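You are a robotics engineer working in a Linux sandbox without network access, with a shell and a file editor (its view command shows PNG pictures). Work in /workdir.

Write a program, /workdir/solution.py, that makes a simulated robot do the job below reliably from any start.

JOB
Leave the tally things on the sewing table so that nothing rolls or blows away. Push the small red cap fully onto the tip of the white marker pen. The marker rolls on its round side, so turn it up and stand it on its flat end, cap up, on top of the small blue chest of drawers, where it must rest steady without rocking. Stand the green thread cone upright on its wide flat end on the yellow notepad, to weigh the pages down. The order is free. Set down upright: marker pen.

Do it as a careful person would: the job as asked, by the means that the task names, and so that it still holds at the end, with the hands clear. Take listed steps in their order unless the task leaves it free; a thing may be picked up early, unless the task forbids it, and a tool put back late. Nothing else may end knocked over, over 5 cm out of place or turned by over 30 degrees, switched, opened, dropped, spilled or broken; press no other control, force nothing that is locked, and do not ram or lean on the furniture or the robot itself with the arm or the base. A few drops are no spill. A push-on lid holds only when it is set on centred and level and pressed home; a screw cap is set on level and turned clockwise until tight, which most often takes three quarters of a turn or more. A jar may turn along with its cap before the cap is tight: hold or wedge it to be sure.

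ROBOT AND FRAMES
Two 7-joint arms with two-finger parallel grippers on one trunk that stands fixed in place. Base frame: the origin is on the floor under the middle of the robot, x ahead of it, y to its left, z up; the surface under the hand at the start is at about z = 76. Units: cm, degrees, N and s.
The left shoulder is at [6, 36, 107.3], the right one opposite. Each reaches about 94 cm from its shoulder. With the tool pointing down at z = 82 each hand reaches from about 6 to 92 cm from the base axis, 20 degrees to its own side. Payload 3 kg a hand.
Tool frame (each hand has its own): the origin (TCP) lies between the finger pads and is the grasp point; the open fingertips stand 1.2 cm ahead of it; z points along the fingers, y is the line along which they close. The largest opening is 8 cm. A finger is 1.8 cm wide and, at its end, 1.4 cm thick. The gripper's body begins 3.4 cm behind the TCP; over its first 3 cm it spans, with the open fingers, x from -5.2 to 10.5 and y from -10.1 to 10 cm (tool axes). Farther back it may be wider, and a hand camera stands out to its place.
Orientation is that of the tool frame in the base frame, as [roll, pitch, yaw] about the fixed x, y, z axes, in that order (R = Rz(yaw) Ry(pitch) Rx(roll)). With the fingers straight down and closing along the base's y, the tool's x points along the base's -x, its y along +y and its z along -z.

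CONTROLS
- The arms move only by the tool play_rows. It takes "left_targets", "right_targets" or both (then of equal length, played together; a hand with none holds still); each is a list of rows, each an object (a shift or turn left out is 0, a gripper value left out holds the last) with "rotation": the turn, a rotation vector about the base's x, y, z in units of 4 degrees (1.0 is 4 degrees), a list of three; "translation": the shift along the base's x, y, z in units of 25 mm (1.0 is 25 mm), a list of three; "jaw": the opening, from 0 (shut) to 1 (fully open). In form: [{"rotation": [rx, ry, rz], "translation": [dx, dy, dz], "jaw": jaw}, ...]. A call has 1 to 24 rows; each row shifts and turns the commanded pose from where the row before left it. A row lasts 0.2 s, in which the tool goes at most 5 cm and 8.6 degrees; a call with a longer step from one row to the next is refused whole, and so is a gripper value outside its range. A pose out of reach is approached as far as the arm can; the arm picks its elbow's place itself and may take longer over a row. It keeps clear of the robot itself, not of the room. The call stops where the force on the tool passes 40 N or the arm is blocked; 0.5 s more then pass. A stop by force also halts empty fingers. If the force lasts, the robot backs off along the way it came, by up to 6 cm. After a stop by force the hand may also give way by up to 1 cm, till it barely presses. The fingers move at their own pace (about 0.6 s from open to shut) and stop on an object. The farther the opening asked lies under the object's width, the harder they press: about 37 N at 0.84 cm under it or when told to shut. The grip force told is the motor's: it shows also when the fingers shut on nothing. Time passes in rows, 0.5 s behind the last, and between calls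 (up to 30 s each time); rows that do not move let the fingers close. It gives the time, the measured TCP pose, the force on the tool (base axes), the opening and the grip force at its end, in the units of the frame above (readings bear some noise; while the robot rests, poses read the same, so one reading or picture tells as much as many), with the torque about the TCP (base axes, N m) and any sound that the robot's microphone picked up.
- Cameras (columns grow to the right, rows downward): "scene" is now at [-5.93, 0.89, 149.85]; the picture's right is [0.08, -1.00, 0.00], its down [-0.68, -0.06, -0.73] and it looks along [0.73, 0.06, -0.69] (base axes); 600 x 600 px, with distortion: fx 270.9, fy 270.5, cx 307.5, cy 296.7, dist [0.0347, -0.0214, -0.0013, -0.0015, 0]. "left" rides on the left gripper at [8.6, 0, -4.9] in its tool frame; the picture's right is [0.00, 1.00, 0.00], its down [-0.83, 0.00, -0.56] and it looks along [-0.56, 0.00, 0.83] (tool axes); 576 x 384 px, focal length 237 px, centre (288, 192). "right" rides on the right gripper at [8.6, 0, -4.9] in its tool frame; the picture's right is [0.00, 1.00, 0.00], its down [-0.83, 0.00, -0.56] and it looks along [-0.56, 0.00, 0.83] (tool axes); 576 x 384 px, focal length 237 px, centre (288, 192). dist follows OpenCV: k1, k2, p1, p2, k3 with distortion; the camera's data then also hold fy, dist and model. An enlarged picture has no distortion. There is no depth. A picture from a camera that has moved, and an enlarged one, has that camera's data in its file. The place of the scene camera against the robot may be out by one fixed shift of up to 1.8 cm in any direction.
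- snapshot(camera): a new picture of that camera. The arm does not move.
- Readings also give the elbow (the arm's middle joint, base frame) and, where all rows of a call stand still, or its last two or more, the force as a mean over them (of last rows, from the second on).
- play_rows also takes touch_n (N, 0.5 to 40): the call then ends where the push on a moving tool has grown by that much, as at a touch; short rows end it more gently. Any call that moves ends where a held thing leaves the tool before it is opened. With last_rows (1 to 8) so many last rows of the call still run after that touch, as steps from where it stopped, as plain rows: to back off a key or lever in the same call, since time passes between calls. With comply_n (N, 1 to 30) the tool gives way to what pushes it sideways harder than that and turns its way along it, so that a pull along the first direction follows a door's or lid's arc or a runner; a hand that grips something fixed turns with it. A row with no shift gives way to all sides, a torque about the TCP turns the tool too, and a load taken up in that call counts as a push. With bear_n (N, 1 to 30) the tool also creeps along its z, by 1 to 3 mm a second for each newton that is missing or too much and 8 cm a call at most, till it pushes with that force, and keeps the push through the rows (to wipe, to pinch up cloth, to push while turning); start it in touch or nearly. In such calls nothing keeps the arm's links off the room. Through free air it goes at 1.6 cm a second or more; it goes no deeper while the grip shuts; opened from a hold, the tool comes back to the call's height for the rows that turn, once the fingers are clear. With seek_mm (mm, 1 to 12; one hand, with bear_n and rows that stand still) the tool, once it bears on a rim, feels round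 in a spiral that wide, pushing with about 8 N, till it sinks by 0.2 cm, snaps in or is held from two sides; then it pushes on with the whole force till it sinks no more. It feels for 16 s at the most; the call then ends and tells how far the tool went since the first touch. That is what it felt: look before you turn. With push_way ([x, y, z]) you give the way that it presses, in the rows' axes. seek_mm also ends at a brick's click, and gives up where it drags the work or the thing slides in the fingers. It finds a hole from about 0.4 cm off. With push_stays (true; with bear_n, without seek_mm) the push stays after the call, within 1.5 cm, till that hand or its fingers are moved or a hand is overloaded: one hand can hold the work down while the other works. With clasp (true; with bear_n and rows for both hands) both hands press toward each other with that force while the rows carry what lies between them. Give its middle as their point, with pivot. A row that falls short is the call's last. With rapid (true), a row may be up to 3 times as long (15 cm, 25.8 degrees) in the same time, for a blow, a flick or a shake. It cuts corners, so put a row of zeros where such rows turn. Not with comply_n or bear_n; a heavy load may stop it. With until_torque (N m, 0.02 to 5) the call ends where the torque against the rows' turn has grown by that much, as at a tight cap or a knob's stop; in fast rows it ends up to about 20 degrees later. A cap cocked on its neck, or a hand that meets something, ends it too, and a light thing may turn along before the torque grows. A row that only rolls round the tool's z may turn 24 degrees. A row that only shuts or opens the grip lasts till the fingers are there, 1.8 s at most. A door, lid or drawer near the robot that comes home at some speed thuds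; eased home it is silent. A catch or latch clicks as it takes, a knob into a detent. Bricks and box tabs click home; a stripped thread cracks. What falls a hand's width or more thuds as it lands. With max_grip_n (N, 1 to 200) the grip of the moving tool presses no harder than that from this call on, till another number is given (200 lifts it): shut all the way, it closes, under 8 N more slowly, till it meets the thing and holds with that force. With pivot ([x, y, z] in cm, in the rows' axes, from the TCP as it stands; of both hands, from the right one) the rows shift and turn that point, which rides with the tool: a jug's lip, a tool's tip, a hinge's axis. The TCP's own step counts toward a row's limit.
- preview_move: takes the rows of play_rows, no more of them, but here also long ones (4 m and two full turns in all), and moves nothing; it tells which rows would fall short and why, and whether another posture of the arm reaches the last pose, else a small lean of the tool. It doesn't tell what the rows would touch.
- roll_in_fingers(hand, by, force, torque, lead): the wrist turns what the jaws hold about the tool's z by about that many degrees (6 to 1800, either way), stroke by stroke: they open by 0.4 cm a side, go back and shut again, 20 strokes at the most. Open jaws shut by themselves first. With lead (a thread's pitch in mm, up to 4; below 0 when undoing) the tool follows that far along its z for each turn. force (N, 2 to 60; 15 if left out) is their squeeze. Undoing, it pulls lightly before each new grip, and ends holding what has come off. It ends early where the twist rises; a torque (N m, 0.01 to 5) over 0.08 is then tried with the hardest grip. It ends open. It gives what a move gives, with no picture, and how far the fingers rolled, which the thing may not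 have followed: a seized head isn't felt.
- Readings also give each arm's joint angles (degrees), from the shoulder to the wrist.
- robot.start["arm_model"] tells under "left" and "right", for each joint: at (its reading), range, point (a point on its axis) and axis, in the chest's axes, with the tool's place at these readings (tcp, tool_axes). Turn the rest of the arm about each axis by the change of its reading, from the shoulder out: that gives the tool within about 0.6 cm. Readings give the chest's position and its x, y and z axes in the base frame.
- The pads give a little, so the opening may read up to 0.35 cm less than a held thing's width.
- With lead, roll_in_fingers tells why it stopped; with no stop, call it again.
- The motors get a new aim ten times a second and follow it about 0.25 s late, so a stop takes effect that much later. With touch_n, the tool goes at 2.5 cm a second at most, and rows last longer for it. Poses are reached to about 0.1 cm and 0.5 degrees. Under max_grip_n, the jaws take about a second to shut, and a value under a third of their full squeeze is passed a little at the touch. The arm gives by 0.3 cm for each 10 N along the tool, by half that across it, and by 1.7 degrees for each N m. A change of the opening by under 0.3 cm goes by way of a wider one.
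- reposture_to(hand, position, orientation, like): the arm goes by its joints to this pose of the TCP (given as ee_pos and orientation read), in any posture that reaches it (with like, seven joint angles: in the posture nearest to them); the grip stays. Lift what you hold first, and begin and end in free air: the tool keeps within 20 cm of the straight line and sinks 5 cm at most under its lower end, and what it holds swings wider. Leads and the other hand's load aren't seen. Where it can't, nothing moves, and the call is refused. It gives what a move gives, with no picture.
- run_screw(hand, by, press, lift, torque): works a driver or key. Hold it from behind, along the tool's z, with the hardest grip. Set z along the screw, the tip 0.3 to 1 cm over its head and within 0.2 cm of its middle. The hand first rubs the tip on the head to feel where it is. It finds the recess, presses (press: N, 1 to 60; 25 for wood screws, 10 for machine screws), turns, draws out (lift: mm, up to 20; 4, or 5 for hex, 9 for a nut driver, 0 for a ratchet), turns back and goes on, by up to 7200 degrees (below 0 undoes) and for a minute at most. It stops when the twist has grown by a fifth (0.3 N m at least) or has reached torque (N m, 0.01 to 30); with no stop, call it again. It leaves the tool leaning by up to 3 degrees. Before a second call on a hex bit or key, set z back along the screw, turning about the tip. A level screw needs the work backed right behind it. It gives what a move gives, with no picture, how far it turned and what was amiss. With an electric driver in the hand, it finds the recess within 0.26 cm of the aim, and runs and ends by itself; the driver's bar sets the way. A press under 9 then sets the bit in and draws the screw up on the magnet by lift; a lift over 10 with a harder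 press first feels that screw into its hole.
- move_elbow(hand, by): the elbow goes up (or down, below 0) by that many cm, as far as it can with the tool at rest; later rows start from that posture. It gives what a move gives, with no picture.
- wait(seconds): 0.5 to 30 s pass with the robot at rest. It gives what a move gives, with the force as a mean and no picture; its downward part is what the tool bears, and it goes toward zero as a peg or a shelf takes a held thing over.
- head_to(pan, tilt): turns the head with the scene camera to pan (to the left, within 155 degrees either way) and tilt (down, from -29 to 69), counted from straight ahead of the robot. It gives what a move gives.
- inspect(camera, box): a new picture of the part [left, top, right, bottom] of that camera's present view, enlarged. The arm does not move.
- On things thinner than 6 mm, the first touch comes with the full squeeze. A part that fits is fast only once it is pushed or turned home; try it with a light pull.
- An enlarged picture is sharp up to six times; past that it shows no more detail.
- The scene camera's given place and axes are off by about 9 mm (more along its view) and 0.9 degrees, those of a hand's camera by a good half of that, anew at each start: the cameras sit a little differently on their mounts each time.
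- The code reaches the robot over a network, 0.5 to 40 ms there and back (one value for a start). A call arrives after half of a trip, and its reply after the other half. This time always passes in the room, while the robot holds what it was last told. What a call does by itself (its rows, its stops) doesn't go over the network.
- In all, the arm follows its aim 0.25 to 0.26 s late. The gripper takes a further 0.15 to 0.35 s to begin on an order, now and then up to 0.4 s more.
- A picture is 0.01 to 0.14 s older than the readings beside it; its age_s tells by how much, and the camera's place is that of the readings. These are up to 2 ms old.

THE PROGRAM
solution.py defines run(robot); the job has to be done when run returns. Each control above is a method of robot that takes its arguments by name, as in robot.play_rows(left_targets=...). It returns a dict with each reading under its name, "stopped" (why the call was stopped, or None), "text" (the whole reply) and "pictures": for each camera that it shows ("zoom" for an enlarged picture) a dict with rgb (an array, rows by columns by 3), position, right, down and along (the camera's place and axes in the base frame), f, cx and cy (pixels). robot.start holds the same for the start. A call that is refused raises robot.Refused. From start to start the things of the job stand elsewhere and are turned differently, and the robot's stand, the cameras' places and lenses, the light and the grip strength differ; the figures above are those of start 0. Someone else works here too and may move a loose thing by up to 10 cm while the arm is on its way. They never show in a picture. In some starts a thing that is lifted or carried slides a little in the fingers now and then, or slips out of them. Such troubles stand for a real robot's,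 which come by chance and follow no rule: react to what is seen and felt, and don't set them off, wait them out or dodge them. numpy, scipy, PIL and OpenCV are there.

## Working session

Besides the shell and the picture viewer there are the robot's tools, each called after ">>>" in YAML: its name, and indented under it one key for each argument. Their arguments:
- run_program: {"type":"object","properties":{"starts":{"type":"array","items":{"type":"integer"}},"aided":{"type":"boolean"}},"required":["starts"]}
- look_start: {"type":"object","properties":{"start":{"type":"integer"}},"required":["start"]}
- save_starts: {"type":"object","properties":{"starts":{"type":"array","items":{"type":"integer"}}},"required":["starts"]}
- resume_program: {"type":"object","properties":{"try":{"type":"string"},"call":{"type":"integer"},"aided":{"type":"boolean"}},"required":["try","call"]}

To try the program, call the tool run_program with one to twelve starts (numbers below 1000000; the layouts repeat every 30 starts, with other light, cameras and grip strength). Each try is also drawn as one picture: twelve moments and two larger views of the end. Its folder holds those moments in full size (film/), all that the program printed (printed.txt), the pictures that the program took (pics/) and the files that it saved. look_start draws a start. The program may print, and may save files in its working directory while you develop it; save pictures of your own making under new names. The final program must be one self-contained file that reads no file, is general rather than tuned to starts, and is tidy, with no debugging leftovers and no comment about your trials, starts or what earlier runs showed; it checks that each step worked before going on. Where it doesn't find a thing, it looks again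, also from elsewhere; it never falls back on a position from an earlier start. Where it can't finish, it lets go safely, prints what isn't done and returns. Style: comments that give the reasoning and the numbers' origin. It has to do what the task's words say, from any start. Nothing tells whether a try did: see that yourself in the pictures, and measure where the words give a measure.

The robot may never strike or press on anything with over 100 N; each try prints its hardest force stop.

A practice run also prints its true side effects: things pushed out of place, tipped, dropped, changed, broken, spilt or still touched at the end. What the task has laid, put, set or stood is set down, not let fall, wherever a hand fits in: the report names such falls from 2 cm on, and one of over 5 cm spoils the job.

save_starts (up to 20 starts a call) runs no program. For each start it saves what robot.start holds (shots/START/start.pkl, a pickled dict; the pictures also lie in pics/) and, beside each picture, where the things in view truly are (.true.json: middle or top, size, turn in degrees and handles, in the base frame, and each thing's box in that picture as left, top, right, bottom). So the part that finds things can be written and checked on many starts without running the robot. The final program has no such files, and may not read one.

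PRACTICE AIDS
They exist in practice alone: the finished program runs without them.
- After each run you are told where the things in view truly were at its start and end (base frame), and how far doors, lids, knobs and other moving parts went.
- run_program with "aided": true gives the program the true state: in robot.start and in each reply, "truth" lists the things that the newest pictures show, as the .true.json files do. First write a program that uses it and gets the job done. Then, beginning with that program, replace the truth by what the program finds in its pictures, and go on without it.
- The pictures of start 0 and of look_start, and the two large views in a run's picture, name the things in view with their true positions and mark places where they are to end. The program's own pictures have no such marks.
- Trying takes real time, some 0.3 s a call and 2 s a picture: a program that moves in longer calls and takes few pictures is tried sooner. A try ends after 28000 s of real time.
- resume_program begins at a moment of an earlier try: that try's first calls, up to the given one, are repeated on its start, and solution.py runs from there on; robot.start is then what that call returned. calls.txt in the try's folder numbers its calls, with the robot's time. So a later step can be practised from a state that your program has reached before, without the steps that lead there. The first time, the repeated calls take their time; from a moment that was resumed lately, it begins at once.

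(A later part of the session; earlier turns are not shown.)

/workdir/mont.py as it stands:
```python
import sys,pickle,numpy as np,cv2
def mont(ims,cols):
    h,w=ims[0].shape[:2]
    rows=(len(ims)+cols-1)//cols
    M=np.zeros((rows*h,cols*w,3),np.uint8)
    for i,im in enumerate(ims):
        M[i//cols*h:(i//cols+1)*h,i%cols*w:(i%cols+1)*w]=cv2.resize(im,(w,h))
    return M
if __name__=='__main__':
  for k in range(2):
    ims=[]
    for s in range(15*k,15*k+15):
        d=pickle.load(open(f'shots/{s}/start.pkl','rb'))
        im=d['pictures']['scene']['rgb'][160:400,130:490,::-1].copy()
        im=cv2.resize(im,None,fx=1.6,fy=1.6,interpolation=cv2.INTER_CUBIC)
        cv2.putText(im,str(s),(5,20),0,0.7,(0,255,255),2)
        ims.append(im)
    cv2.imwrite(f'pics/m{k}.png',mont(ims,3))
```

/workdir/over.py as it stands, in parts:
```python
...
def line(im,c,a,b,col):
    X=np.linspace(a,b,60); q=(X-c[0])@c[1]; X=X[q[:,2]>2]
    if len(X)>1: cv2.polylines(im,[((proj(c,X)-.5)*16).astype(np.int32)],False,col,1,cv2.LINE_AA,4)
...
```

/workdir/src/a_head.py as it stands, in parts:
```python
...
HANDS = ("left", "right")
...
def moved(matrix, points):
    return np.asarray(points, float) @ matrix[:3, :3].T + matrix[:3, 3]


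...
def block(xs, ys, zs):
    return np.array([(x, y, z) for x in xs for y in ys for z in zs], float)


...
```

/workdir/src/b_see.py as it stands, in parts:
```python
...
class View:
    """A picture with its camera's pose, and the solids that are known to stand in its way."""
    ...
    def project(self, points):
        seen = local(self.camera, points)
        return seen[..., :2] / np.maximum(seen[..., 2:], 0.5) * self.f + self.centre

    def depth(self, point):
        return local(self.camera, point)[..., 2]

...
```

View /workdir/pics/show.png

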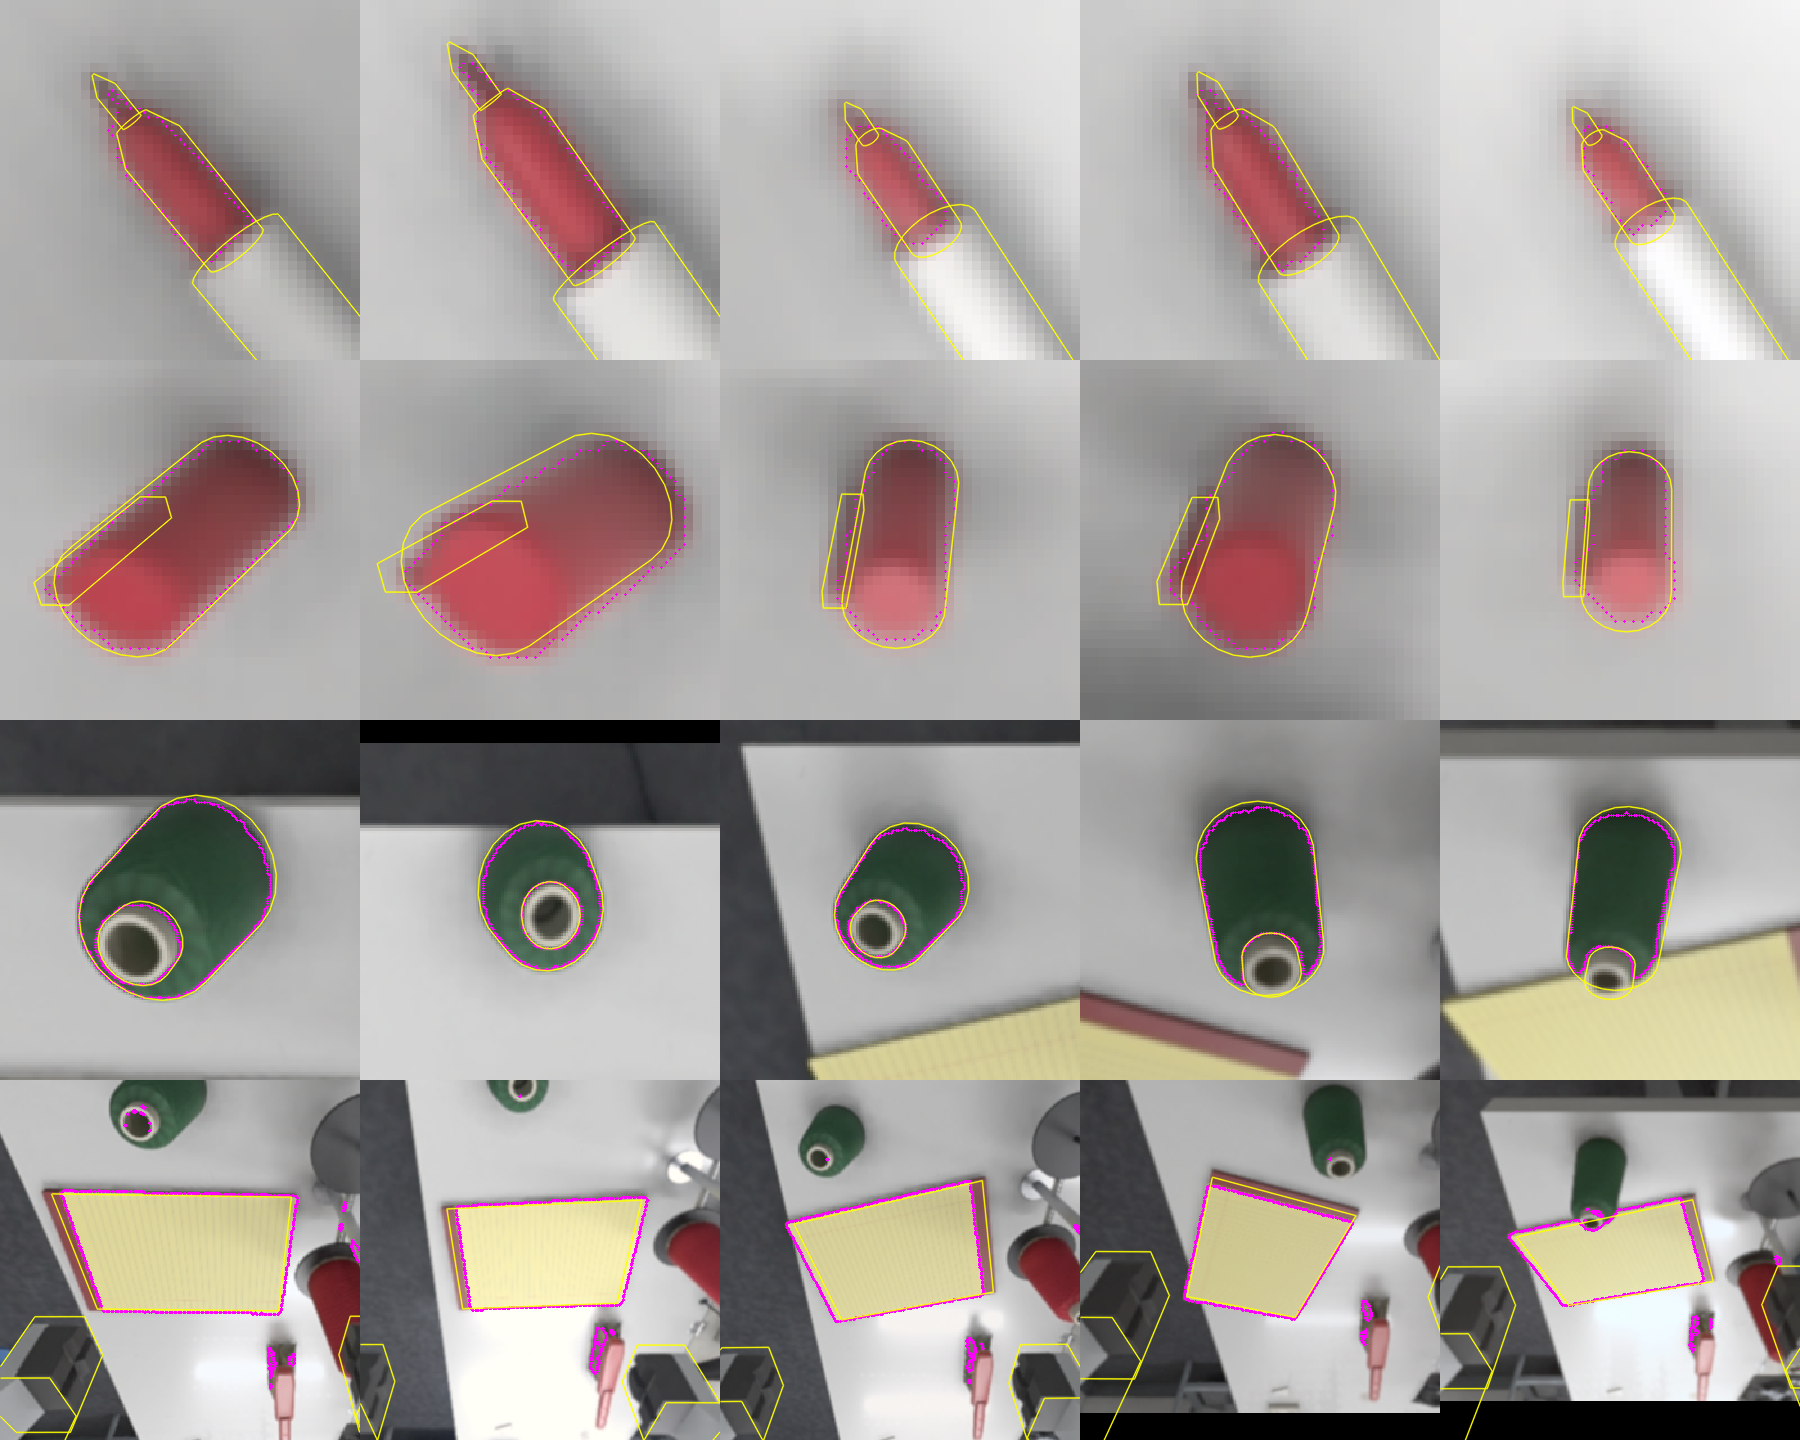

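```bash
cd /workdir; cat > t_arm.py <<'EOF'
from t_see import *
am=pickle.load(open('data/ik.pkl','rb'))[0]
print(am['left']); print(am['right'])
log=pickle.load(open('runs/012_start0/log.pkl','rb'))
def fk(m,q):
    R=np.eye(3);T=np.array([0,0,107.3]);P=[];A=[]
    for j in range(7):
        p=np.array(m['point'][j]);a=np.array(m['axis'][j])
        P.append(R@p+T);A.append(R@a)
        Q=Rotation.from_rotvec(a*np.radians(q[j]-m['at'][j])).as_matrix()
        T=T+R@(p-Q@p);R=R@Q
    return R@m['tcp']+T,R@np.array(m['tool_axes']).T,np.array(P),np.array(A)
ims=[]
d0=pickle.load(open('shots/0/start.pkl','rb')); d1=pickle.load(open('shots/5/start.pkl','rb'))
for c,pic,rd,_ in log+[('scene',d['pictures']['scene'],d,0) for d in(d0,d1)]:
    T=np.eye(4); T[:3]=np.c_[pic['right'],pic['down'],pic['along'],pic['position']]; v=View(pic,T,np.ones(3))
    im=v.image[...,::-1].clip(0,255).astype(np.uint8).copy()
    for h in HANDS:
        if h==c: continue
        x,R,P,A=fk(am[h],rd[h+'_joint angles']); M=np.eye(4); M[:3]=np.c_[R,x]
        u=(P[4]-P[3])-A[4]*((P[4]-P[3])@A[4]); sg=-1 if h=='left' else 1
        ax=A[4]*np.sign((P[4]-P[3])@A[4])
        S=[(P[3],7)]+[(P[4]-ax*k,6) for k in(0,26,36)]+[(P[4]-ax*k+sg*A[5]*o,r) for k,o,r in((0,8,5),(7,8,4.5),(14,7,4.5),(20,4,5.5))]+[(moved(M,(0,0,z)),r) for z,r in((-13,4.6),(-18,5),(-24,5.2))]
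        for p,r in S:
            if v.depth(p)>8:
                q=v.project(p); cv2.circle(im,(int(q[0]),int(q[1])),int(r*v.f/v.depth(p)),(0,255,255),1,cv2.LINE_AA)
        Pp=moved(M,block((-5.2,10.5),(-10,10),(-6.4,-3.4)))
        if v.depth(Pp).min()>2:
          U=v.project(Pp).astype(int)
          for i in range(8):
            for b in(1,2,4):
                if not i&b: cv2.line(im,tuple(map(int,U[i])),tuple(map(int,U[i|b])),(255,0,255),1,cv2.LINE_AA)
    M_=np.zeros((600,600,3),np.uint8); M_[:im.shape[0],:im.shape[1]]=im[:600,:600]; ims.append(M_)
cv2.imwrite('pics/show.png',mont(ims,3))
EOF
python3 t_arm.py
```

```text
{'at': [2.0, -8.55, 3.74, 132.79, 0.67, 55.75, 5.29], 'range': [[-164.0, 164.0], [-99.0, 99.0], [-164.0, 164.0], [6.0, 174.0], [-164.0, 164.0], [-33.0, 179.0], [-209.0, 119.0]], 'point': [[6.0, 36.0, 0.0], [6.0, 36.0, 0.0], [1.3, 36.16, 31.25], [9.42, 35.34, 32.47], [45.64, 31.88, 17.68], [45.64, 31.88, 17.68], [54.4, 31.06, 6.98]], 'axis': [[0.0, 0.0, -1.0], [0.0348, 0.9994, 0.0], [0.1486, -0.0052, -0.9889], [0.0992, 0.995, 0.0097], [-0.823, 0.0765, 0.5629], [0.0926, 0.9957, 0.0], [0.0, 0.0, 1.0]], 'slides': [False, False, False, False, False, False, False], 'tcp': [54.4, 31.06, -3.02], 'tool_axes': [[-1.0, 0.0005, 0.0], [0.0005, 1.0, 0.0], [0.0, 0.0, -1.0]]}
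{'at': [12.85, 0.72, 4.39, 123.91, -0.07, 55.36, 17.29], 'range': [[-164.0, 164.0], [-99.0, 99.0], [-164.0, 164.0], [6.0, 174.0], [-164.0, 164.0], [-33.0, 179.0], [-209.0, 119.0]], 'point': [[6.0, -36.0, 0.0], [6.0, -36.0, 0.0], [6.39, -35.91, 31.6], [14.27, -33.47, 31.49], [48.92, -22.7, 16.46], [48.92, -22.7, 16.46], [57.33, -20.09, 5.76]], 'axis': [[0.0, 0.0, 1.0], [-0.2223, 0.975, 0.0], [0.0123, 0.0028, 0.9999], [-0.2963, 0.9551, 0.001], [0.7857, 0.2443, -0.5683], [-0.297, 0.9549, -0.0001], [0.0001, 0.0, -1.0]], 'slides': [False, False, False, False, False, False, False], 'tcp': [57.33, -20.09, -4.24], 'tool_axes': [[-1.0, 0.0003, -0.0001], [0.0003, 1.0, 0.0], [0.0001, 0.0, -1.0]]}
```

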